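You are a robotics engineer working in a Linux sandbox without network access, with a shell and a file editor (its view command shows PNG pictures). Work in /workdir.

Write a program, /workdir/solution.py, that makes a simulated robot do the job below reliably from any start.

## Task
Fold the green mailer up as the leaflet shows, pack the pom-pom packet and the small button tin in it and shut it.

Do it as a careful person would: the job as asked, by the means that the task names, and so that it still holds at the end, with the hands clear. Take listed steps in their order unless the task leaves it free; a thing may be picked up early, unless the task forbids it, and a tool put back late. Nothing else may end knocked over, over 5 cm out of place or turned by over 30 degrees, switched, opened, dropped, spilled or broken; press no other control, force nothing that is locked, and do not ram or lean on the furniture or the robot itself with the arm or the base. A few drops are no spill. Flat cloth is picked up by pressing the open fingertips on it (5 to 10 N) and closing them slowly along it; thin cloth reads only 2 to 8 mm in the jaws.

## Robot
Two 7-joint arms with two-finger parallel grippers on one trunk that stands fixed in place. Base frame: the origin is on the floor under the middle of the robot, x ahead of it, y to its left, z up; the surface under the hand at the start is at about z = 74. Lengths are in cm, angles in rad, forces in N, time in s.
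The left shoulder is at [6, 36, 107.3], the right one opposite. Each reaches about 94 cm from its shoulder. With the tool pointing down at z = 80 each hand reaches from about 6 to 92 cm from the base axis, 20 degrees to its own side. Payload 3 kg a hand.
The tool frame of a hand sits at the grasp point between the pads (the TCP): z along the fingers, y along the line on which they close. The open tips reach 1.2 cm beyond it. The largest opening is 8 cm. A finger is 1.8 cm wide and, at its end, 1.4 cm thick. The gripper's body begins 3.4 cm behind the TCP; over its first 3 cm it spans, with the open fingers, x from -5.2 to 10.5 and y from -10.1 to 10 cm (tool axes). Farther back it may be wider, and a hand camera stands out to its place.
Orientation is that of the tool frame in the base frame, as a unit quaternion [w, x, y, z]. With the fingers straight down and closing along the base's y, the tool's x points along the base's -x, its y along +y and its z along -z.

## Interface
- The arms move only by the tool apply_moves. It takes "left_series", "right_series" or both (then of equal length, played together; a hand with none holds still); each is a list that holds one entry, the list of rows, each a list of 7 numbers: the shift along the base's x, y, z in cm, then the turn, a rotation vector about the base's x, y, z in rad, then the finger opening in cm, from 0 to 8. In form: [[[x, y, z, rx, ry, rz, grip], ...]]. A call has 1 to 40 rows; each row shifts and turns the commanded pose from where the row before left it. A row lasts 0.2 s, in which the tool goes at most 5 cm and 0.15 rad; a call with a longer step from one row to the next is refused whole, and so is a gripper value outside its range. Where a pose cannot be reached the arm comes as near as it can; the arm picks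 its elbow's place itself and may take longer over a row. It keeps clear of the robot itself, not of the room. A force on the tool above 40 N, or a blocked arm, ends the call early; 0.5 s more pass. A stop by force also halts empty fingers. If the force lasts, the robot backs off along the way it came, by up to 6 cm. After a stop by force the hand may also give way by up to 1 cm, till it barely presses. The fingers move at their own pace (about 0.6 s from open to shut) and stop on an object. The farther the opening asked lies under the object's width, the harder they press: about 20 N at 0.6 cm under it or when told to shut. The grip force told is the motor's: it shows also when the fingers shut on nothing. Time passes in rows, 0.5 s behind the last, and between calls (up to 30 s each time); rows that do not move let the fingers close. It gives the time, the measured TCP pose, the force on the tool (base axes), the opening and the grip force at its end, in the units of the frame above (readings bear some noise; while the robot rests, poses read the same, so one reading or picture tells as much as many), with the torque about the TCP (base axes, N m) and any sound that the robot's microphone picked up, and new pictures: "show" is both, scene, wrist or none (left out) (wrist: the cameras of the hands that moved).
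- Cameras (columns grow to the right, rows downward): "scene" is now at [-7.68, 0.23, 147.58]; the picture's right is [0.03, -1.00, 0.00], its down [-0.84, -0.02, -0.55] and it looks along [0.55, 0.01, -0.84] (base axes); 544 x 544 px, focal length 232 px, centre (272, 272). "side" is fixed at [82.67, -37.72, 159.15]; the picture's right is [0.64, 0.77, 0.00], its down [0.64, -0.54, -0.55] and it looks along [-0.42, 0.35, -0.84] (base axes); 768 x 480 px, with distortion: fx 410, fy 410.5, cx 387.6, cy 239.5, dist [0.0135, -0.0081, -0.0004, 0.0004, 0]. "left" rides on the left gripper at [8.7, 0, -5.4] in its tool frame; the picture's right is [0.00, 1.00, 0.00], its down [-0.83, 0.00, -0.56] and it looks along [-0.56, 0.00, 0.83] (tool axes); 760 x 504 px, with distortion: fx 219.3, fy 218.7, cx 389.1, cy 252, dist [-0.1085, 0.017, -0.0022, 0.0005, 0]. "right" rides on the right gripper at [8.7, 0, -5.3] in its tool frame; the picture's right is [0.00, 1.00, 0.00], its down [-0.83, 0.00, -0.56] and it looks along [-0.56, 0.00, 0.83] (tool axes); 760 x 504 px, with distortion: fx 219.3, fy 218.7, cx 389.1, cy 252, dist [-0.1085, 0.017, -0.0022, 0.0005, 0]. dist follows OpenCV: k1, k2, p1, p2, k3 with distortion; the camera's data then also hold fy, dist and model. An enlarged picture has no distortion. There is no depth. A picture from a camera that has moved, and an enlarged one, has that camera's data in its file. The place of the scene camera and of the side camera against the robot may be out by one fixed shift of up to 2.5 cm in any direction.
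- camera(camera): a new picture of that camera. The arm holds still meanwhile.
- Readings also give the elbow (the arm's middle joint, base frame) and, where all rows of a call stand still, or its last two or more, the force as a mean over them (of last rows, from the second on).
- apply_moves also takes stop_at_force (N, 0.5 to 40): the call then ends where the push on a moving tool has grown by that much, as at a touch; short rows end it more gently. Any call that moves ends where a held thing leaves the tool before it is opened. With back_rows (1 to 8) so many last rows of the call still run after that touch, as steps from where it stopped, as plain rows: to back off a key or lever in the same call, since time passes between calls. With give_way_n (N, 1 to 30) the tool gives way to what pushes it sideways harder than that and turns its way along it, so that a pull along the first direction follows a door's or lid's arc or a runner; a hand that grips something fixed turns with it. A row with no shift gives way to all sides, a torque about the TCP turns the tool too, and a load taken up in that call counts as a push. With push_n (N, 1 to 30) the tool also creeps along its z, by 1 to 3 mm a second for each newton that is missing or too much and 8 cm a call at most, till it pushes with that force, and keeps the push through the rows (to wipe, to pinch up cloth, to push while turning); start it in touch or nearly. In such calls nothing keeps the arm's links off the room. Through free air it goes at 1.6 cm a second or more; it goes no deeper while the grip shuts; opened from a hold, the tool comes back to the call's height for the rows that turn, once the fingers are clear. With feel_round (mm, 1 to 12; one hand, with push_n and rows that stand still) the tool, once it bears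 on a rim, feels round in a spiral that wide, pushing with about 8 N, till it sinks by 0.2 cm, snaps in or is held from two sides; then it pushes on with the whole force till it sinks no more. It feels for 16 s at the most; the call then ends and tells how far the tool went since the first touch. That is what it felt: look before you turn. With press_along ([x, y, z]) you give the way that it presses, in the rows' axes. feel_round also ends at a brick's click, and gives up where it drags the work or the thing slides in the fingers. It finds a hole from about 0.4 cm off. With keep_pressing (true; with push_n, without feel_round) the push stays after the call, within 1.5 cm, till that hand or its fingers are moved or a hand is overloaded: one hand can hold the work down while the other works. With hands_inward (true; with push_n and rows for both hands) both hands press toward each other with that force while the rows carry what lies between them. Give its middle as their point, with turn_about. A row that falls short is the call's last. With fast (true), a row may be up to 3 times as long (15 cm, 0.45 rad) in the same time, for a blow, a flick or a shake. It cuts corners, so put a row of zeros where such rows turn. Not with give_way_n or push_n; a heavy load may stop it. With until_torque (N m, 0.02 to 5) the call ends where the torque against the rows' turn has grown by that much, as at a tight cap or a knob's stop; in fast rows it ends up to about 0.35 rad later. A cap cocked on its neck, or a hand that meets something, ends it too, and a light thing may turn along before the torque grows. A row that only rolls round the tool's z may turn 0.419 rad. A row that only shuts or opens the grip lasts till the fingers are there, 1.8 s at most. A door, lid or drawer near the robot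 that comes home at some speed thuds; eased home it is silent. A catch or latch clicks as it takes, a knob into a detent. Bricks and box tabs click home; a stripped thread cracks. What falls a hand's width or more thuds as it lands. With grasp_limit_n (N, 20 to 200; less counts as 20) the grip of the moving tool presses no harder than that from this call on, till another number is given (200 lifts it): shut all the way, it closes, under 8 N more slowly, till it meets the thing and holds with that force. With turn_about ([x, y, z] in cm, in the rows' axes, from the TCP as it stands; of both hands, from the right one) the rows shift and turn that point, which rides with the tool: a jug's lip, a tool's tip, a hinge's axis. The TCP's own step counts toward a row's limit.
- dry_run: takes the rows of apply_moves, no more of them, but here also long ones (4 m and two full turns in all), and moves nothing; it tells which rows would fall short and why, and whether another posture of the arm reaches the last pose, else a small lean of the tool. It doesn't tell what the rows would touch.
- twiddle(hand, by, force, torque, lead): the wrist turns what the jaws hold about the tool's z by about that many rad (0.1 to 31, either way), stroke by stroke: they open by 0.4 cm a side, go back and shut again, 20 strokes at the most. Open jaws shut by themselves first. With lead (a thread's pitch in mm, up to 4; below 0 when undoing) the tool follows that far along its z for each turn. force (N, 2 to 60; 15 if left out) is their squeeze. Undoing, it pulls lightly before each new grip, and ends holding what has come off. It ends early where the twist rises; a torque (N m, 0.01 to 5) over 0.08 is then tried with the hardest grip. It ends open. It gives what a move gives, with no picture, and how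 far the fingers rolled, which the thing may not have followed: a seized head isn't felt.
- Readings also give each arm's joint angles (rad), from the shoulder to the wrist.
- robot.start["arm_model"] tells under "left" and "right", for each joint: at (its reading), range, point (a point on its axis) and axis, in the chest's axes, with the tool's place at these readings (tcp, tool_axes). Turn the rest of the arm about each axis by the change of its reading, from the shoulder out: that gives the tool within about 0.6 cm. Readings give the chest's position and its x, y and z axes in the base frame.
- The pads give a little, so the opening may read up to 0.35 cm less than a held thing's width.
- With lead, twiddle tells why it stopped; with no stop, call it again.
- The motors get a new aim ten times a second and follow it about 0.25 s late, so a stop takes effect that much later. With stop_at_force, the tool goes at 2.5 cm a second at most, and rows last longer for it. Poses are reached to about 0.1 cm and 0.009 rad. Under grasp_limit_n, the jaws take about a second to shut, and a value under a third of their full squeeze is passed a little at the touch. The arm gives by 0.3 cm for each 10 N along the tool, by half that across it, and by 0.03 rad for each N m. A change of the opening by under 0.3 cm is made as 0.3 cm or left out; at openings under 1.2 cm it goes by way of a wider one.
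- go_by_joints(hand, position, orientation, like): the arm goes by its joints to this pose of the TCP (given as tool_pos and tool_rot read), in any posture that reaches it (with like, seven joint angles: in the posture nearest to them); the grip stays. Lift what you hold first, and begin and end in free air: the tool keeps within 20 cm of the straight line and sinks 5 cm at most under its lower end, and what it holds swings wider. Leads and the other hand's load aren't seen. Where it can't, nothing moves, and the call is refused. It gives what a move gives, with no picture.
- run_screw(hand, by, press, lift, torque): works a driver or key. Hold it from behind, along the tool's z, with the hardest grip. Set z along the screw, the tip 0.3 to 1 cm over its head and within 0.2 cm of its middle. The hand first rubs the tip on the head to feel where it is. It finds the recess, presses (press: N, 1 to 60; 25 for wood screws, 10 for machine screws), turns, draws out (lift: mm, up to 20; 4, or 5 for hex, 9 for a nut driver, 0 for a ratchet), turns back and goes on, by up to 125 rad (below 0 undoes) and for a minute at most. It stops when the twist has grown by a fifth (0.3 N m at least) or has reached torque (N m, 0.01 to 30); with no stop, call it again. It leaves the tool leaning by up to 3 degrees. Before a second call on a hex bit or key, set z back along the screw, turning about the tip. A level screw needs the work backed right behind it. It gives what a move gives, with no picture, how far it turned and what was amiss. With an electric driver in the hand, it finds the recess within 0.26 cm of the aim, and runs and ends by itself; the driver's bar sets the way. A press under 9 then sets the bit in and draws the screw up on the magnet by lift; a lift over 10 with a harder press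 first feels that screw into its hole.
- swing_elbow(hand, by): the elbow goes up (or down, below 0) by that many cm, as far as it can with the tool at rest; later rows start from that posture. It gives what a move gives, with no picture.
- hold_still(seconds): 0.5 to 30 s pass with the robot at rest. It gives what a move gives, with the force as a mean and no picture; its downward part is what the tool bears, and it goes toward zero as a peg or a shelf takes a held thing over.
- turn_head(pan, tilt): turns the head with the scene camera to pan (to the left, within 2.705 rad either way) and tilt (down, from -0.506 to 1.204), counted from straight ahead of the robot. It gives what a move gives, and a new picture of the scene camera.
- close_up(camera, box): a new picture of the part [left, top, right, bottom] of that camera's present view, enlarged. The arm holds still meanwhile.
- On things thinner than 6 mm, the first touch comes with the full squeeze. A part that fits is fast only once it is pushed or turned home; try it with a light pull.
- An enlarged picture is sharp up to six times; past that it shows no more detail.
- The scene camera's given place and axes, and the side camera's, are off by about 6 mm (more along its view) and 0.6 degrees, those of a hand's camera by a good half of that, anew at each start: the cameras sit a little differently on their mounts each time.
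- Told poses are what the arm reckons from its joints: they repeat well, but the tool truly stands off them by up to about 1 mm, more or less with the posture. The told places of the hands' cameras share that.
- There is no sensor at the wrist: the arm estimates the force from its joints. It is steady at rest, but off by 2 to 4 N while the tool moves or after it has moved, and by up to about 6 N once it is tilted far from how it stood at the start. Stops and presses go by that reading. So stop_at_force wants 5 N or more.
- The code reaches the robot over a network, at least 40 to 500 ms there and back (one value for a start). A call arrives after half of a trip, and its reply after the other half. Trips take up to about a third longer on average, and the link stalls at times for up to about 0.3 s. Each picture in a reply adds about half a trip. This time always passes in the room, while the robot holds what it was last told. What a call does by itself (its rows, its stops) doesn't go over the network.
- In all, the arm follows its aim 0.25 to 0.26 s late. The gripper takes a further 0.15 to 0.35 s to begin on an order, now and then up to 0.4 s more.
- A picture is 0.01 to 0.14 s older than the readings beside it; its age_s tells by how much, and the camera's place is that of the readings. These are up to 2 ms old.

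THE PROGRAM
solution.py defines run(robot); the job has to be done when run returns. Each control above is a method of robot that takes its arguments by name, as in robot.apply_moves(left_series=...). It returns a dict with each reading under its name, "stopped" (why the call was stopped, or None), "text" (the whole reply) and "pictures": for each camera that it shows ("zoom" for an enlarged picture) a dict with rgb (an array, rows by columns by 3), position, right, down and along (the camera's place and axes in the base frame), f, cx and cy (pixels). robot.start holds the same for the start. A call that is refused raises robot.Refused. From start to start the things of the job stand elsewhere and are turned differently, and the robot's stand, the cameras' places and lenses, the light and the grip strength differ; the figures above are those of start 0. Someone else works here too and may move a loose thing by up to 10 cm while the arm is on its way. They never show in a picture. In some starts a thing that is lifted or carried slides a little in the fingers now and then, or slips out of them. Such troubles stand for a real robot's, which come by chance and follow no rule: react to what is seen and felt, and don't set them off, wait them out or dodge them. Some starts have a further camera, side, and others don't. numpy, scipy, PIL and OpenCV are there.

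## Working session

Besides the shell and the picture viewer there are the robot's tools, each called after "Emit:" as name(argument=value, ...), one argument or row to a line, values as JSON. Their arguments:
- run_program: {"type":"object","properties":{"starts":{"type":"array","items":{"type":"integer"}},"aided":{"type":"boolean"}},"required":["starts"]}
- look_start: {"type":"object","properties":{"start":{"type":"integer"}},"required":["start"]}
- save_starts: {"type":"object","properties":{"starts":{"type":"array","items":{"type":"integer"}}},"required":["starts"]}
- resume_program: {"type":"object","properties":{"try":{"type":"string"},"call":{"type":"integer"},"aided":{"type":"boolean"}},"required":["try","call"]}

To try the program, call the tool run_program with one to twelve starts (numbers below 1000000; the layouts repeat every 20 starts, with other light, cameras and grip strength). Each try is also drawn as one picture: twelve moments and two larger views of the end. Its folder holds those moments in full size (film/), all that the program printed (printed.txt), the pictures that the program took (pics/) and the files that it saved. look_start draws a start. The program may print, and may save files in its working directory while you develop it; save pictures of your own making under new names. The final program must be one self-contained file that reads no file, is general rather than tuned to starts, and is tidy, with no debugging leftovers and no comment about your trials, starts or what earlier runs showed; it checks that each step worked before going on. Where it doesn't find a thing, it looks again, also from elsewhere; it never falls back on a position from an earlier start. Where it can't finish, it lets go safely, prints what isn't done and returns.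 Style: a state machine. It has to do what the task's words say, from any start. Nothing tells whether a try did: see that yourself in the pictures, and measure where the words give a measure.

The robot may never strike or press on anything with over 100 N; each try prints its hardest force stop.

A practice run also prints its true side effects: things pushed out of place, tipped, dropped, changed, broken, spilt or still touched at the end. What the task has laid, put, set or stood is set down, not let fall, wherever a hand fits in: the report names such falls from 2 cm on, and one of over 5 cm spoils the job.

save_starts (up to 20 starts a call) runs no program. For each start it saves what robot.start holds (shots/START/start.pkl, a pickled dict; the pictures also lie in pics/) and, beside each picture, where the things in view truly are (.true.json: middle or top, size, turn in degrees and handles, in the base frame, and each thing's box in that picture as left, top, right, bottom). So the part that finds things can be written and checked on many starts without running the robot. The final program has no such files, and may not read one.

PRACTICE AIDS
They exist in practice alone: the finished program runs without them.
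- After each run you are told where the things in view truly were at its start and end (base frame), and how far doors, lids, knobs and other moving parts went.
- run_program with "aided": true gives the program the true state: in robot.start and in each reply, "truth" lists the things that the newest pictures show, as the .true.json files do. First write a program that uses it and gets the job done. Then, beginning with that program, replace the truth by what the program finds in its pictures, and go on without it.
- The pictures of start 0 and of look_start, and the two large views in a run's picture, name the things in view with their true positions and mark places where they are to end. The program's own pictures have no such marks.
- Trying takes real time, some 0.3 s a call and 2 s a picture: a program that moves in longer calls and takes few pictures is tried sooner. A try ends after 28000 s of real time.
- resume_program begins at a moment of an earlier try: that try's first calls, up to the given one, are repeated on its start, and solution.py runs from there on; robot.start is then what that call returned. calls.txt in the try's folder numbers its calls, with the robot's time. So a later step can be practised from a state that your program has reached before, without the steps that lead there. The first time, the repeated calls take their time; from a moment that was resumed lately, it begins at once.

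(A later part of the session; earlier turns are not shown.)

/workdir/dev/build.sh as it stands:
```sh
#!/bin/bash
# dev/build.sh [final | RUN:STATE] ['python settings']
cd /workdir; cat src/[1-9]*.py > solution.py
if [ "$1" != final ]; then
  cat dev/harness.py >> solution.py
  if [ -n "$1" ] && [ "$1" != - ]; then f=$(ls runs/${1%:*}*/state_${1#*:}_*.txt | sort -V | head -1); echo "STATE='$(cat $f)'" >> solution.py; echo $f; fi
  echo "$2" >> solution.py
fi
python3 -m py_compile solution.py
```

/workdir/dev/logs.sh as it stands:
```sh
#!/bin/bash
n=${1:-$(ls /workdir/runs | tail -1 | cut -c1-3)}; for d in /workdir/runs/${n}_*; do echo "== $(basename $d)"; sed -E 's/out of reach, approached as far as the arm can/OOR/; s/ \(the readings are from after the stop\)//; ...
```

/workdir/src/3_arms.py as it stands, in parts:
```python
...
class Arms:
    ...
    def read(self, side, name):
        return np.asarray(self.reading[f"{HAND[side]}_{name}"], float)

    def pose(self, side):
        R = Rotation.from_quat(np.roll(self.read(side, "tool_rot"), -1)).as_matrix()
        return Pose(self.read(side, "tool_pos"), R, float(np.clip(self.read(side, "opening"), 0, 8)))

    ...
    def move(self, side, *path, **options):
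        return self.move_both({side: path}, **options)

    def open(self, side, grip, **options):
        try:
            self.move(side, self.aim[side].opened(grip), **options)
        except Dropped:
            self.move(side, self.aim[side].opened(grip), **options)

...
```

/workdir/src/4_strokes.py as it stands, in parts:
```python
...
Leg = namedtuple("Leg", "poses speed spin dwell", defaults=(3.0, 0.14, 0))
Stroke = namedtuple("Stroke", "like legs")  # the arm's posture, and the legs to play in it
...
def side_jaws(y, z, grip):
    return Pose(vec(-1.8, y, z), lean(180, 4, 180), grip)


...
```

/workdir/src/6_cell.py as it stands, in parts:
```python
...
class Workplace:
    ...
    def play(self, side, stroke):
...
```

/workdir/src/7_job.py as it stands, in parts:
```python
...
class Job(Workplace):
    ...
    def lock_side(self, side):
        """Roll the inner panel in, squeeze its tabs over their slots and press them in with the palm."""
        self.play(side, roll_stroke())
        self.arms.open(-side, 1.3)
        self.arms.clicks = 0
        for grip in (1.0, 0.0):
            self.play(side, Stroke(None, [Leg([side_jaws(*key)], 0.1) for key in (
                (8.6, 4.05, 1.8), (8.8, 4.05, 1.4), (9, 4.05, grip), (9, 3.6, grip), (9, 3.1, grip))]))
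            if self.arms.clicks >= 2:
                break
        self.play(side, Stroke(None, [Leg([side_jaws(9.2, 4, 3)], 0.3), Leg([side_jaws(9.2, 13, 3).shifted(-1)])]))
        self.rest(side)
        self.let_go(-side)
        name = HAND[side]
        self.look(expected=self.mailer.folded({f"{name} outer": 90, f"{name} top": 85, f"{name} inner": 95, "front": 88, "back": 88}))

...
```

```bash
cd /workdir; dev/build.sh 058:13 'LOOKS=True;UNTIL=13;VERBOSE=True;PEEK=True'; cat runs/065*/calls.txt | tail -38 | cut -c1-200
```

```text
runs/058_start28/state_13_284.txt
282 537.6 s apply_moves
283 539.6 s go_by_joints
284 539.7 s close_up
285 541.1 s go_by_joints
286 542.2 s apply_moves
287 544.6 s apply_moves
288 550.5 s apply_moves
289 554.7 s apply_moves
290 556.2 s apply_moves
291 557.8 s apply_moves
292 559.2 s apply_moves
293 560.3 s apply_moves
294 561.5 s apply_moves
295 562.4 s apply_moves
296 564.4 s apply_moves
297 566.0 s apply_moves
298 567.8 s apply_moves
299 569.2 s apply_moves
300 570.2 s apply_moves
301 571.7 s apply_moves
302 573.3 s apply_moves
303 576.9 s apply_moves
304 578.0 s apply_moves
305 579.4 s apply_moves
306 580.9 s apply_moves
307 582.5 s apply_moves
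308 583.8 s apply_moves
309 585.2 s apply_moves
310 586.9 s go_by_joints
311 588.1 s apply_moves
312 589.4 s apply_moves
313 593.3 s go_by_joints
314 593.4 s close_up
315 597.2 s go_by_joints
316 598.2 s apply_moves
317 599.6 s apply_moves
318 599.6 s close_up
319 602.2 s apply_moves
```

Emit:
resume_program(
  try="058_start28",
  call=284,
  aided=true,
)

```text
start 28: the program ran to its end; ended at 596 s after 30 calls; force stops 0; side effects: none; picture: runs/066_start28/film.png
truly, at the start (base frame, cm): green mailer middle [52.5, 4.2, 74.1], turned -27.0 degrees; pom-pom packet middle [54.8, 38.3, 74.9], turned -125.0 degrees; green mailer inside top [52.7, 4.6, 74.3], turned -27.0 degrees; small button tin middle [45.7, -21.4, 74.9], turned 88.0 degrees; green mailer left lid wing middle [51.0, 24.5, 74.1], turned to 0.0 degrees (shut 90.0, open 0.0); green mailer lid middle [60.4, 19.8, 74.1], turned to -0.0 degrees (shut 90.0, open 0.0); green mailer tuck flap middle [64.1, 27.1, 74.1], turned to -0.0 degrees (shut 90.0, open 0.0); green mailer left back ear middle [46.2, 17.1, 74.1], turned to 0.0 degrees (shut 90.0, open 0.0); green mailer right front ear middle [58.9, -8.7, 74.1], turned to -0.0 degrees (shut 90.0, open 0.0); green mailer back wall middle [56.5, 12.1, 74.1], turned to -0.0 degrees (shut 90.0, open 0.0); green mailer right inner wall middle [69.8, -4.6, 74.1], turned to 0.0 degrees (shut 90.0, open 0.0); green mailer right wall top middle [66.8, -3.0, 74.1], turned to 0.0 degrees (shut 90.0, open 0.0); green mailer right outer wall middle [63.7, -1.4, 74.1], turned to -0.0 degrees (shut 90.0, open 0.0); green mailer right lid wing middle [69.8, 15.0, 74.1], turned to 0.0 degrees (shut 90.0, open 0.0); green mailer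 left outer wall middle [41.4, 9.8, 74.1], turned to -0.0 degrees (shut 90.0, open 0.0); green mailer left wall top middle [38.3, 11.4, 74.1], turned to -0.0 degrees (shut 90.0, open 0.0)
truly, at the end (base frame, cm): green mailer middle [52.4, 0.3, 74.1], turned -92.0 degrees; pom-pom packet middle [54.8, 38.3, 74.9], turned -125.0 degrees; green mailer inside top [52.8, 0.3, 74.3], turned -92.0 degrees; small button tin middle [57.0, -33.6, 74.9], turned 89.0 degrees; green mailer right lid wing middle [58.8, -10.4, 85.9], turned to 0.0 degrees (shut 90.0, open 0.0); green mailer left lid wing middle [59.5, 10.6, 85.9], turned to -1.3 degrees (shut 90.0, open 0.0); green mailer right wall top middle [52.1, -12.8, 79.4], turned to 54.0 degrees (shut 90.0, open 0.0); green mailer right inner wall middle [52.1, -9.7, 80.4], turned to 61.5 degrees (shut 90.0, open 0.0); green mailer left inner wall middle [53.0, 19.7, 74.4], turned to 1.0 degrees (shut 90.0, open 0.0); green mailer left wall top middle [52.9, 16.3, 74.2], turned to 1.0 degrees (shut 90.0, open 0.0); green mailer left front ear middle [49.1, 10.3, 77.4], turned to 69.0 degrees (shut 90.0, open 0.0); green mailer right outer wall middle [52.1, -11.0, 76.6], turned to 51.5 degrees (shut 90.0, open 0.0); green mailer right front ear middle [48.7, -8.9, 77.4], turned to 82.0 degrees (shut 90.0, open 0.0); green mailer left outer wall middle [52.8, 12.8, 74.2], turned to 0.6 degrees (shut 90.0, open 0.0); green mailer right back ear middle [55.6, -8.9, 77.4], turned to 87.0 degrees (shut 90.0, open 0.0); green mailer left back ear middle [56.1, 9.2, 77.4], turned to 89.0 degrees (shut 90.0, open 0.0)
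truly, parts that move: green mailer left lid wing turns from 90 (shut) to 0 (open) degrees: 0 at the start, -1.4 to 0 on the way, -1.3 at the end; green mailer lid turns from 90 (shut) to 0 (open) degrees: -0 at the start, -0 to 0.9 on the way, 0.4 at the end; green mailer tuck flap turns from 90 (shut) to 0 (open) degrees: -0 at the start, -0 to 1.3 on the way, 1.3 at the end; green mailer left back ear turns from 90 (shut) to 0 (open) degrees: 0 at the start, 0 to 89.6 on the way, 89 at the end; green mailer right front ear turns from 90 (shut) to 0 (open) degrees: -0 at the start, -0 to 90 on the way, 82 at the end; green mailer back wall turns from 90 (shut) to 0 (open) degrees: -0 at the start, -0 to 86.2 on the way, 84.7 at the end; green mailer right inner wall turns from 90 (shut) to 0 (open) degrees: 0 at the start, 0 to 109.6 on the way, 61.5 at the end; green mailer right wall top turns from 90 (shut) to 0 (open) degrees: 0 at the start, 0 to 99.1 on the way, 54 at the end
```

```bash
cd /workdir; dev/logs.sh
```

```text
== 066_start28
   #285 go_by r [ 52.53 -27.01  98.79] F[ 0 -1  0] g8.0 q[14,-11,-3,151,-11,21,19] e-36 
   #286 apply r [ 52.51 -27.02  98.79] F[ 0 -1  0] g4.9 q[14,-11,-3,152,-11,21,19] e-36 back=82 front=90 Lbe=90 Rbe=93 Lfe=80 Rfe=86 Ro=44
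   #287 apply r [ 50.87 -23.86  81.49] F[ 0 -1 -1] g4.9 q[30,20,-24,143,-75,-6,83] e-30 back=82 front=90 Lbe=90 Lfe=80 Rfe=86 Ro=44
   #288 apply r [ 49.81 -13.52  86.52] F[ 0 -2  0] g4.9 q[25,10,-3,145,-48,8,69] e-30 back=82 front=90 Lbe=90 Rbe=93 Lfe=80 Rfe=89 Ro=86 Rt=5 Ri=5
   #289 apply r [50.5  -7.45 82.41] F[-1  0  2] g4.9 q[33,21,-4,136,-53,9,80] e-26 back=82 front=90 Lbe=90 Rbe=93 Lfe=80 Rfe=90 Ro=90 Rt=75 Ri=12
   #290 apply r [50.78 -7.2  81.38] F[ 0 -2  4] g4.9 q[34,23,-5,134,-54,8,81] e-25 back=83 front=90 Lbe=90 Rbe=94 Lfe=80 Rfe=90 Ro=90 Rt=82 Ri=19
   #291 apply r [51.02 -7.26 80.32] F[0 1 3] g4.6 q[24,24,4,133,-42,12,68] e-27 back=84 front=89 Lbe=90 Rbe=92 Lfe=80 Rfe=90 Ro=90 Rt=88 Ri=27
   #292 apply r [51.05 -7.56 79.34] F[2 0 3] g4.1 q[16,26,12,132,-32,17,58] e-28 back=85 front=90 Lbe=90 Rbe=91 Lfe=80 Rfe=90 Ro=90 Rt=95 Ri=35
   #293 apply r [51.04 -7.81 78.73] F[2 1 2] g3.62 q[13,28,16,130,-28,20,53] e-29 back=86 front=90 Lbe=90 Rbe=90 Lfe=80 Rfe=90 Ro=90 Rt=99 Ri=41
   #294 apply r [50.99 -8.04 78.39] F[2 0 3] g2.83 q[13,28,15,130,-28,19,53] e-29 back=86 front=90 Lbe=90 Rbe=90 Lfe=80 Rfe=90 Ro=90 Rt=99 Ri=51
   #295 apply r [51.04 -8.35 78.02] F[2 2 2] g2.45 q[13,29,15,130,-29,19,53] e-29 back=86 front=90 Lbe=90 Rbe=90 Lfe=80 Rfe=90 Ro=90 Rt=99 Ri=60
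   #296 apply l [46.75  6.52 80.26] F[-2  0  2] g1.27 q[-1,26,34,136,79,16,-138] e32 back=86 front=87 Lbe=90 Rbe=90 Lfe=80 Rfe=90 Ro=90 Rt=98 Ri=60
   #297 apply r [51.07 -8.64 78.06] F[2 1 3] g1.98 q[12,28,15,131,-28,18,52] e-29 back=86 front=86 Lbe=89 Rbe=89 Lfe=80 Rfe=89 Ro=89 Rt=90 Ri=74
   #298 apply r [51.07 -8.83 78.16] F[0 1 5] g1.68 q[11,28,15,131,-28,18,52] e-29 back=86 front=86 Lbe=89 Rbe=90 Lfe=80 Rfe=90 Ro=90 Rt=79 Ri=89
  #299 STOP stopped in row 2 (right hand): the held thing left the tool
   #299 apply r [51.11 -9.05 78.17] F[1 0 1] g1.32 q[12,28,15,131,-29,19,52] e-29 back=86 front=86 Lbe=89 Rbe=90 Lfe=79 Rfe=90 Ro=90 Rt=70 Ri=107
   #300 apply r [50.94 -9.23 78.03] F[1 0 0] g1.02 q[12,28,15,132,-29,18,52] e-29 back=86 front=86 Lbe=89 Rbe=90 Lfe=79 Rfe=90 Ro=90 Rt=69 Ri=110
   #301 apply r [50.98 -9.19 77.59] F[1 0 1] g1.02 q[12,29,14,132,-29,17,53] e-29 back=86 front=86 Lbe=89 Rbe=90 Lfe=79 Rfe=90 Ro=90 Rt=69 Ri=110
   #302 apply r [50.98 -9.2  77.51] F[-2 -2 10] g1.05 q[12,29,14,131,-29,17,53] e-29 back=86 front=86 Lbe=89 Rbe=90 Lfe=79 Rfe=90 Ro=90 Rt=70 Ri=109
   #303 apply r [50.97 -8.78 78.08] F[ 1 -1 -2] g1.82 q[12,28,15,131,-28,18,52] e-29 back=86 front=86 Lbe=89 Rbe=90 Lfe=79 Rfe=90 Ro=90 Rt=70 Ri=109
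   #304 apply r [50.96 -9.   78.06] F[ 0  0 -1] g1.43 q[12,28,15,132,-28,18,52] e-29 back=86 front=86 Lbe=89 Rbe=90 Lfe=79 Rfe=90 Ro=90 Rt=70 Ri=109
   #305 apply r [50.96 -9.16 78.06] F[1 0 0] g0.9 q[12,28,15,132,-28,18,52] e-29 back=86 front=86 Lbe=89 Rbe=90 Lfe=79 Rfe=90 Ro=90 Rt=70 Ri=110
   #306 apply r [50.99 -9.13 78.06] F[-2 -2 10] g0.9 q[12,28,15,132,-28,18,52] e-29 back=86 front=86 Lbe=89 Rbe=90 Lfe=79 Rfe=90 Ro=90 Rt=70 Ri=110
   #307 apply r [51.   -9.13 78.05] F[-5 -2 22] g0.9 q[12,28,15,132,-28,18,52] e-29 back=86 front=86 Lbe=89 Rbe=90 Lfe=79 Rfe=90 Ro=90 Rt=71 Ri=109
   #308 apply r [50.96 -9.39 78.06] F[ 1 -1  0] g3.0 q[11,28,15,132,-28,18,52] e-29 back=86 front=85 Lbe=89 Rbe=89 Lfe=79 Rfe=89 Ro=88 Rt=73 Ri=82
   #309 apply r [49.99 -9.39 87.02] F[ 1  0 -1] g3.0 q[5,14,24,136,-16,27,43] e-31 back=85 front=84 Lbe=89 Rbe=87 Lfe=69 Rfe=82 Ro=52 Rt=54 Ri=62
   #310 go_by r [ 48.   -26.91  98.04] F[ 0  0 -1] g3.0 q[1,-12,11,147,3,45,9] e-34 
   #311 apply l [46.75  6.53 80.26] F[-1  0  2] g2.98 q[-1,26,34,136,79,16,-138] e32 back=85 front=84 Lbe=89 Rbe=87 Lfe=69 Rfe=82 Ri=62
   #312 apply l [46.18 11.57 89.23] F[-1  0  2] g2.98 q[-6,4,33,146,69,30,-125] e33 back=85 front=84 Lbe=89 Lfe=69 Rt=54
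   #313 go_by l [48.   27.02 97.97] F[ 1 -1  1] g2.98 q[-1,-13,13,147,3,45,9] e34 
    #314 look (52.8,0.5,-0.8) err(0.4,0.2,1.2) q0.83 n212
13 [284] lock the right side wall t=596 F23 e36 m21r4 (52.8,0.5,-0.8) err(0.4,0.2,1.2) back=85 front=84 Lbe=89 Rbe=87 Lfe=69 Rfe=82 Ro=52 Rt=54 Ri=62 
```

```bash
cd /workdir; python3 - <<'E'
p='src/7_job.py'; s=open(p).read()
old=s[s.index('        for grip in (1.0, 0.0):'):s.index('        self.play(side, Stroke(None, [Leg([side_jaws(9.2, 4, 3)]')]
new='''        self.move(side, side_jaws(8.6, 4.05, 1.8), speed=0.1)
        for grip in (0.95, 0.9, 1.0, 0.85, 0.95, 0.9):
            self.play(side, Stroke(None, [Leg([side_jaws(*key)], 0.1) for key in (
                (8.8, 4.05, 1.4), (9, 4.05, grip), (9, 3.6, grip), (9, 3.0, grip))]))
            if self.arms.clicks >= 2:
                break
'''
s=s.replace(old,new); open(p,'w').write(s)
E
dev/build.sh 058:13 'LOOKS=True
_ls=Job.lock_side
def ls(self, side):
    global VERBOSE,PEEK
    o=self.arms.open
    def o2(*a,**k):
        global VERBOSE,PEEK
        if a[1]==1.3: VERBOSE=PEEK=True
        return o(*a,**k)
    self.arms.open=o2
    r=self.rest
    def r2(*a,**k):
        global VERBOSE,PEEK
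        VERBOSE=PEEK=False
        return r(*a,**k)
    self.rest=r2
    _ls(self,side); del self.rest; del self.arms.open
Job.lock_side=ls'
```

```text
runs/058_start28/state_13_284.txt
```

Emit:
resume_program(
  try="058_start28",
  call=284,
  aided=true,
)

```text
start 28: the program ran to its end; ended at 911 s after 209 calls; force stops 0; side effects: none; picture: runs/067_start28/film.png
truly, at the start (base frame, cm): green mailer middle [52.5, 4.2, 74.1], turned -27.0 degrees; pom-pom packet middle [54.8, 38.3, 74.9], turned -125.0 degrees; green mailer inside top [52.7, 4.6, 74.3], turned -27.0 degrees; small button tin middle [45.7, -21.4, 74.9], turned 88.0 degrees; green mailer left lid wing middle [51.0, 24.5, 74.1], turned to 0.0 degrees (shut 90.0, open 0.0); green mailer lid middle [60.4, 19.8, 74.1], turned to -0.0 degrees (shut 90.0, open 0.0); green mailer tuck flap middle [64.1, 27.1, 74.1], turned to -0.0 degrees (shut 90.0, open 0.0); green mailer left back ear middle [46.2, 17.1, 74.1], turned to 0.0 degrees (shut 90.0, open 0.0); green mailer right front ear middle [58.9, -8.7, 74.1], turned to -0.0 degrees (shut 90.0, open 0.0); green mailer back wall middle [56.5, 12.1, 74.1], turned to -0.0 degrees (shut 90.0, open 0.0); green mailer right inner wall middle [69.8, -4.6, 74.1], turned to 0.0 degrees (shut 90.0, open 0.0); green mailer right wall top middle [66.8, -3.0, 74.1], turned to 0.0 degrees (shut 90.0, open 0.0); green mailer right outer wall middle [63.7, -1.4, 74.1], turned to -0.0 degrees (shut 90.0, open 0.0); green mailer right lid wing middle [69.8, 15.0, 74.1], turned to 0.0 degrees (shut 90.0, open 0.0); green mailer left outer wall middle [41.4, 9.8, 74.1], turned to -0.0 degrees (shut 90.0, open 0.0); green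 mailer left wall top middle [38.3, 11.4, 74.1], turned to -0.0 degrees (shut 90.0, open 0.0)
truly, at the end (base frame, cm): green mailer middle [52.9, 0.3, 74.1], turned -85.0 degrees; pom-pom packet middle [53.0, 3.3, 75.2], turned -176.0 degrees; green mailer inside top [53.3, 0.4, 74.3], turned -85.0 degrees; small button tin middle [53.2, -2.7, 75.2], turned 94.0 degrees; green mailer left wall top middle [52.2, 9.3, 80.5], turned to 85.3 degrees (shut 90.0, open 0.0); green mailer right wall top middle [53.6, -8.7, 80.5], turned to 83.4 degrees (shut 90.0, open 0.0); green mailer left outer wall middle [52.1, 9.6, 77.3], turned to 89.6 degrees (shut 90.0, open 0.0); green mailer left front ear middle [49.0, 9.1, 77.2], turned to 89.5 degrees (shut 90.0, open 0.0); green mailer right front ear middle [50.4, -8.9, 77.2], turned to 89.5 degrees (shut 90.0, open 0.0); green mailer left inner wall middle [52.2, 8.9, 77.4], turned to 94.1 degrees (shut 90.0, open 0.0); green mailer left lid wing middle [52.3, 8.4, 77.9], turned to 93.2 degrees (shut 90.0, open 0.0); green mailer right outer wall middle [53.6, -9.0, 77.3], turned to 89.6 degrees (shut 90.0, open 0.0); green mailer left back ear middle [55.2, 9.6, 77.1], turned to 89.5 degrees (shut 90.0, open 0.0); green mailer right inner wall middle [53.6, -8.3, 77.4], turned to 95.9 degrees (shut 90.0, open 0.0); green mailer right lid wing middle [53.6, -7.7, 77.9], turned to 92.5 degrees (shut 90.0, open 0.0); green mailer lid middle [52.9, 0.3, 80.2], turned to 91.2 degrees (shut 90.0, open 0.0)
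truly, parts that move: green mailer left lid wing turns from 90 (shut) to 0 (open) degrees: 0 at the start, -1.4 to 159.9 on the way, 93.2 at the end; green mailer lid turns from 90 (shut) to 0 (open) degrees: -0 at the start, -39.8 to 91.2 on the way, 91.2 at the end; green mailer tuck flap turns from 90 (shut) to 0 (open) degrees: -0 at the start, -0 to 116.2 on the way, 88.4 at the end; green mailer left back ear turns from 90 (shut) to 0 (open) degrees: 0 at the start, 0 to 90 on the way, 89.5 at the end; green mailer right front ear turns from 90 (shut) to 0 (open) degrees: -0 at the start, -0 to 90 on the way, 89.5 at the end; green mailer back wall turns from 90 (shut) to 0 (open) degrees: -0 at the start, -0 to 91.2 on the way, 91.2 at the end; green mailer right inner wall turns from 90 (shut) to 0 (open) degrees: 0 at the start, 0 to 109.6 on the way, 95.9 at the end; green mailer right wall top turns from 90 (shut) to 0 (open) degrees: 0 at the start, 0 to 99.1 on the way, 83.4 at the end
```

```bash
cd /workdir; dev/logs.sh
```

```text
== 067_start28
   #296 apply l [46.75  6.5  80.26] F[-1  0  3] g1.27 q[-1,26,34,136,79,16,-138] e32 back=86 front=87 Lbe=90 Rbe=90 Lfe=80 Rfe=90 Ro=90 Rt=98 Ri=60
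   #297 apply r [51.06 -8.75 78.14] F[0 1 3] g1.95 q[12,28,15,131,-28,18,52] e-29 back=86 front=86 Lbe=89 Rbe=89 Lfe=80 Rfe=89 Ro=89 Rt=89 Ri=75
   #298 apply r [51.06 -8.88 78.22] F[0 2 4] g1.62 q[11,28,15,132,-28,17,52] e-29 back=86 front=86 Lbe=89 Rbe=90 Lfe=80 Rfe=89 Ro=89 Rt=79 Ri=89
  #299 STOP stopped in row 2 (right hand): the held thing left the tool
   #299 apply r [51.13 -9.12 78.24] F[ 1  0 -1] g1.32 q[12,28,15,132,-28,18,52] e-29 back=86 front=86 Lbe=89 Rbe=90 Lfe=79 Rfe=90 Ro=90 Rt=70 Ri=107
   #300 apply r [51.04 -9.07 78.27] F[3 0 4] g0.97 q[12,28,15,132,-28,18,52] e-29 back=86 front=86 Lbe=89 Rbe=90 Lfe=79 Rfe=90 Ro=90 Rt=69 Ri=109
   #301 apply r [51.04 -9.06 78.26] F[ 0 -2 14] g0.97 q[12,28,15,132,-28,18,52] e-29 back=86 front=86 Lbe=89 Rbe=90 Lfe=79 Rfe=90 Ro=90 Rt=69 Ri=110
  #302 STOP stopped in row 5 (right hand): the held thing left the tool
   #302 apply r [50.96 -9.06 77.36] F[ 1 -1  1] g0.95 q[12,29,14,131,-29,17,52] e-29 back=88 front=88 Lbe=89 Rbe=90 Lfe=79 Rfe=90 Ro=90 Rt=84 Ri=97
   #303 apply r [50.97 -9.05 77.35] F[-1  0  7] g0.95 q[13,29,14,131,-29,17,52] e-29 back=88 front=88 Lbe=89 Rbe=90 Lfe=79 Rfe=90 Ro=90 Rt=84 Ri=97
   #304 apply r [50.97 -9.38 77.98] F[ 1 -1  0] g2.95 q[12,28,14,132,-28,18,52] e-29 back=88 front=88 Lbe=89 Rbe=90 Lfe=79 Rfe=90 Ro=90 Rt=84 Ri=96
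   #305 apply r [49.97 -9.46 86.97] F[ 2 -1 -1] g2.95 q[6,14,23,136,-17,27,43] e-31 back=88 front=88 Lbe=89 Rbe=90 Lfe=79 Rfe=90 Ro=90 Rt=84 Ri=96
    #310 look (52.8,-0.1,1.0) err(0.3,0.0,1.0) q0.98 n296
13 [284] lock the right side wall t=585 F14 e36 m22r4 (52.8,-0.1,1.0) err(0.3,0.0,1.0) back=88 front=88 Lbe=89 Rbe=90 Lfe=79 Rfe=90 Ro=90 Rt=84 Ri=96 
    #314 in_place True q0.99 n284 (52.8,-0.1,1.0) err(0.3,0.0,1.0)
    #328 look (53.0,-0.1,3.3) err(0.1,-0.1,2.3) q0.97 n170
14 [310] raise the left side wall t=623 F7 e33 m26l4 (53.0,-0.1,3.3) err(0.1,-0.1,2.3) back=88 front=90 Lbe=89 Rbe=90 Lfe=86 Rfe=90 Lo=45 Ro=90 Rt=84 Ri=96 
  #339 STOP stopped in row 2 (left hand): the held thing left the tool
   #341 apply r [47.39 -6.83 80.12] F[-1  0  0] g1.27 q[-1,27,34,135,75,17,-136] e-32 back=88 front=90 Lbe=90 Rbe=90 Lfe=90 Rfe=90 Lo=90 Ro=90 Lt=99 Rt=84 Li=61 Ri=96
   #342 apply l [50.77  8.37 78.14] F[1 0 4] g1.98 q[9,29,18,131,-32,19,59] e30 back=88 front=90 Lbe=89 Rbe=90 Lfe=90 Rfe=90 Lo=89 Ro=90 Lt=90 Rt=84 Li=73 Ri=96
   #343 apply l [50.74  8.52 78.21] F[-1  0  7] g1.65 q[9,29,18,131,-32,19,59] e30 back=88 front=90 Lbe=90 Rbe=90 Lfe=90 Rfe=90 Lo=90 Ro=90 Lt=78 Rt=84 Li=90 Ri=96
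  #344 STOP stopped in row 2 (left hand): the held thing left the tool
   #344 apply l [50.69  8.73 78.14] F[1 1 2] g1.25 q[9,28,18,131,-32,19,59] e30 back=88 front=89 Lbe=90 Rbe=90 Lfe=90 Rfe=90 Lo=90 Ro=90 Lt=80 Rt=84 Li=99 Ri=95
   #345 apply l [50.71  8.71 78.14] F[1 1 4] g0.95 q[9,28,18,131,-32,19,59] e30 back=89 front=89 Lbe=90 Rbe=90 Lfe=90 Rfe=90 Lo=90 Ro=90 Lt=81 Rt=84 Li=99 Ri=95
   #346 apply l [50.71  8.75 77.75] F[1 0 5] g0.95 q[10,29,17,131,-33,19,59] e30 back=89 front=89 Lbe=90 Rbe=90 Lfe=90 Rfe=90 Lo=90 Ro=90 Lt=82 Rt=84 Li=98 Ri=95
   #347 apply l [50.73  8.74 77.31] F[-1  1 11] g0.95 q[10,30,17,131,-33,19,60] e30 back=89 front=89 Lbe=90 Rbe=90 Lfe=90 Rfe=90 Lo=90 Ro=90 Lt=84 Rt=84 Li=96 Ri=95
   #348 apply l [50.67  8.93 78.01] F[ 0  0 -1] g2.95 q[9,29,17,131,-32,19,59] e30 back=89 front=89 Lbe=90 Rbe=90 Lfe=90 Rfe=90 Lo=90 Ro=90 Lt=84 Rt=84 Li=95 Ri=95
   #349 apply l [49.65  8.94 87.02] F[1 1 1] g2.95 q[2,14,28,136,-19,28,49] e31 back=89 front=89 Lbe=90 Rbe=90 Lfe=90 Rfe=90 Lo=90 Ro=90 Lt=84 Rt=84 Li=95 Ri=95
    #354 look (53.4,0.1,3.3) err(0.3,0.2,0.3) q0.93 n201
15 [328] lock the left side wall t=671 F12 e34 m22l4 (53.4,0.1,3.3) err(0.3,0.2,0.3) back=89 front=89 Lbe=90 Rbe=90 Lfe=90 Rfe=90 Lo=90 Ro=90 Lt=84 Rt=84 Li=95 Ri=95 
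    #355 look (53.4,0.0,3.3) err(0.3,0.1,0.3) q0.93 n200
   held [-1.89  3.  ] -0.02
16 [354] pack the pom-pom packet t=699 F4 e34 m24l7 (53.4,0.0,3.3) err(0.3,0.1,0.3) back=89 front=89 Lbe=90 Rbe=90 Lfe=90 Rfe=90 Lo=90 Ro=90 Lt=84 Rt=84 Li=95 Ri=95 
    #378 look (53.4,0.0,3.3) err(0.3,0.1,0.3) q0.93 n207
   held [-2.64 -2.96] -78.60
17 [377] pack the button tin t=726 F2 e36 m26l4 (53.4,0.0,3.3) err(0.3,0.2,0.3) back=89 front=89 Lbe=90 Lfe=90 Rfe=90 Lo=90 Ro=90 Lt=84 Rt=84 Li=95 Ri=95 
    #404 in_place True q0.91 n136 (53.4,0.0,3.3) err(0.3,0.2,0.3)
    #417 look (53.4,0.2,4.4) err(0.3,0.1,0.4) q0.97 n154 lid~2
18 [400] fold the right wing t=767 F6 e34 m24l4 (53.4,0.2,4.4) err(0.3,0.1,0.4) back=89 front=90 Lbe=90 Lfe=90 Rfe=90 Lo=90 Lt=85 Rt=84 Li=96 Ri=95 
    #424 in_place True q0.97 n209 (53.4,0.2,4.4) err(0.3,0.1,0.4)
    #437 look (53.3,0.4,4.7) err(0.3,0.2,0.7) q0.93 n162 lid~2
19 [417] fold the left wing t=815 F5 e35 m11r5 (53.3,0.4,4.7) err(0.3,0.2,0.7) Rw=92 back=89 front=90 Lfe=90 Rfe=90 Lo=90 Ro=90 Lt=85 Rt=83 Li=95 Ri=97 
    #449 look (53.3,0.4,5.2) err(0.4,0.2,1.2) q0.90 n167 lid~-18
20 [437] fold the tuck flap t=842 F6 e28 m25r5 (53.3,0.4,5.2) err(0.4,0.2,1.2) Rw=92 lid=-20 back=89 front=90 Lfe=90 Rfe=90 Lo=90 Ro=90 Lt=85 Rt=83 Li=95 Ri=97 
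    #456 in_place True q0.98 n221 (53.3,0.4,5.2) err(0.4,0.2,1.2)
    #493 look (53.2,0.5,5.0) err(0.3,0.2,0.0) q0.96 n163
21 [449] shut the lid t=911 F16 e36 m25r5 (53.2,0.5,5.0) err(0.3,0.2,0.0) Lw=93 Rw=92 lid=91 back=91 front=89 Lbe=90 Lfe=90 Rfe=90 Lo=90 Ro=90 Lt=85 Rt=83 Li=94 Ri=96 
```

View /workdir/runs/067_start28/film.png

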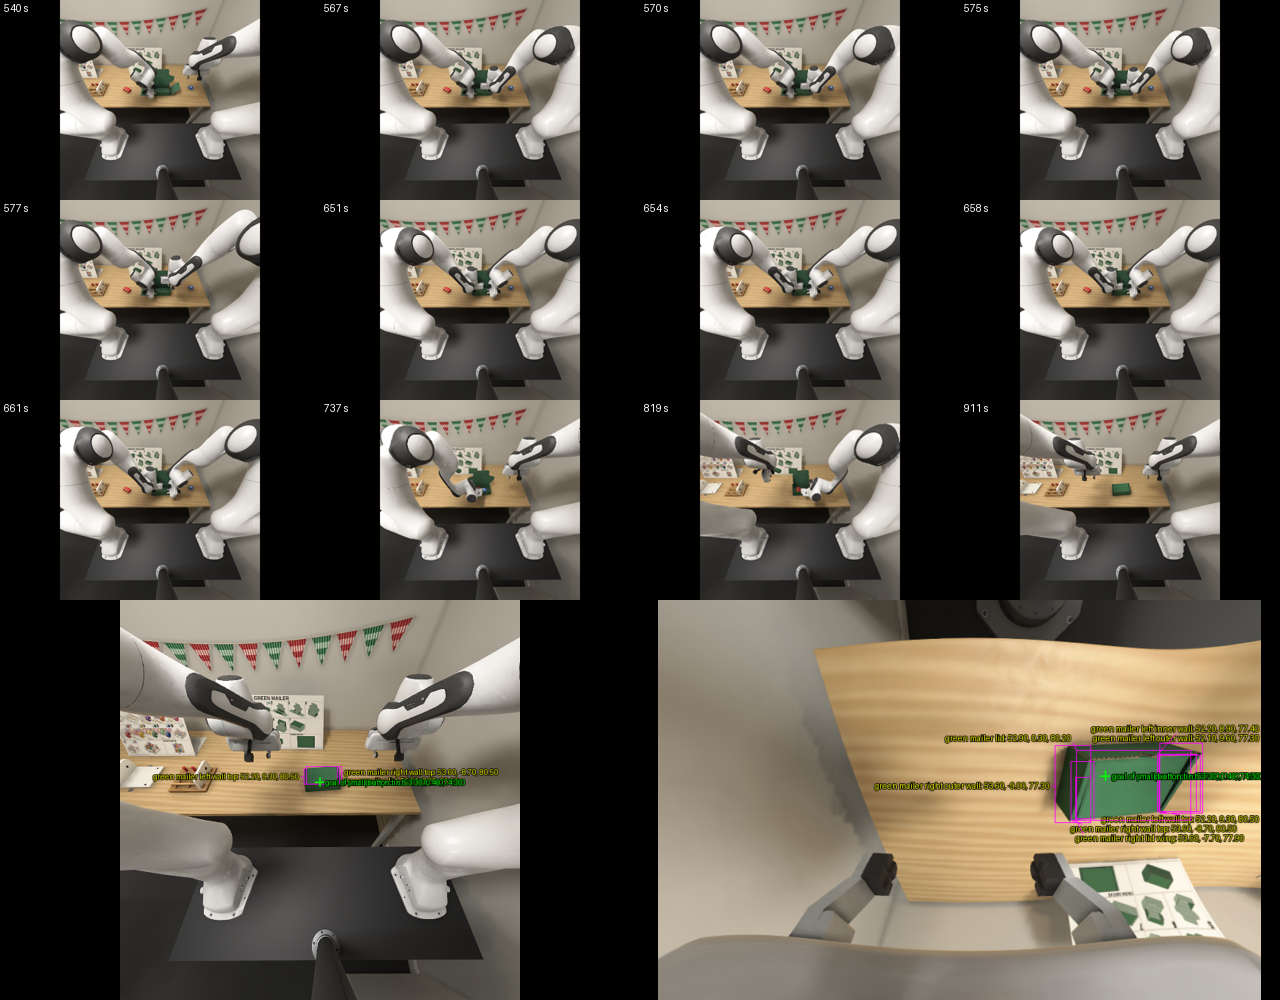

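```bash
cd /workdir; git init -q 2>/dev/null; cp -r src /tmp/src_067; dev/build.sh - ''
```

```text
(no output)
```

```bash
cd /workdir; rm -rf .git; cat > dev/brief.sh <<'E'
#!/bin/bash
# only stops, notes, troubles, the state lines that follow them, and the last line
n=${1:-$(ls /workdir/runs | tail -1 | cut -c1-3)}; for d in /workdir/runs/${n}_*; do echo "== $(basename $d)"; grep -v "left the tool\|heard: click, click\|   held" $d/log.txt | sed -E 's/out of reach, approached as far as the arm can/OOR/; s/ \(the readings are from after the stop\)//; s/; the commanded pose.*//; s/np.float64//g; s/([0-9]\.[0-9][0-9])[0-9]+/\1/g; s/stopped in row/row/; s/the force on the tool passed its limit at/LIMIT/; s/\(the readings.*//' | awk '/^[0-9]/{ if(flag) {print; last=""} else last=$0; flag=0; next} {print; flag=1} END{if(last) print last}' | cut -c1-200; done
E
chmod +x dev/brief.sh
```

```text
(no output)
```

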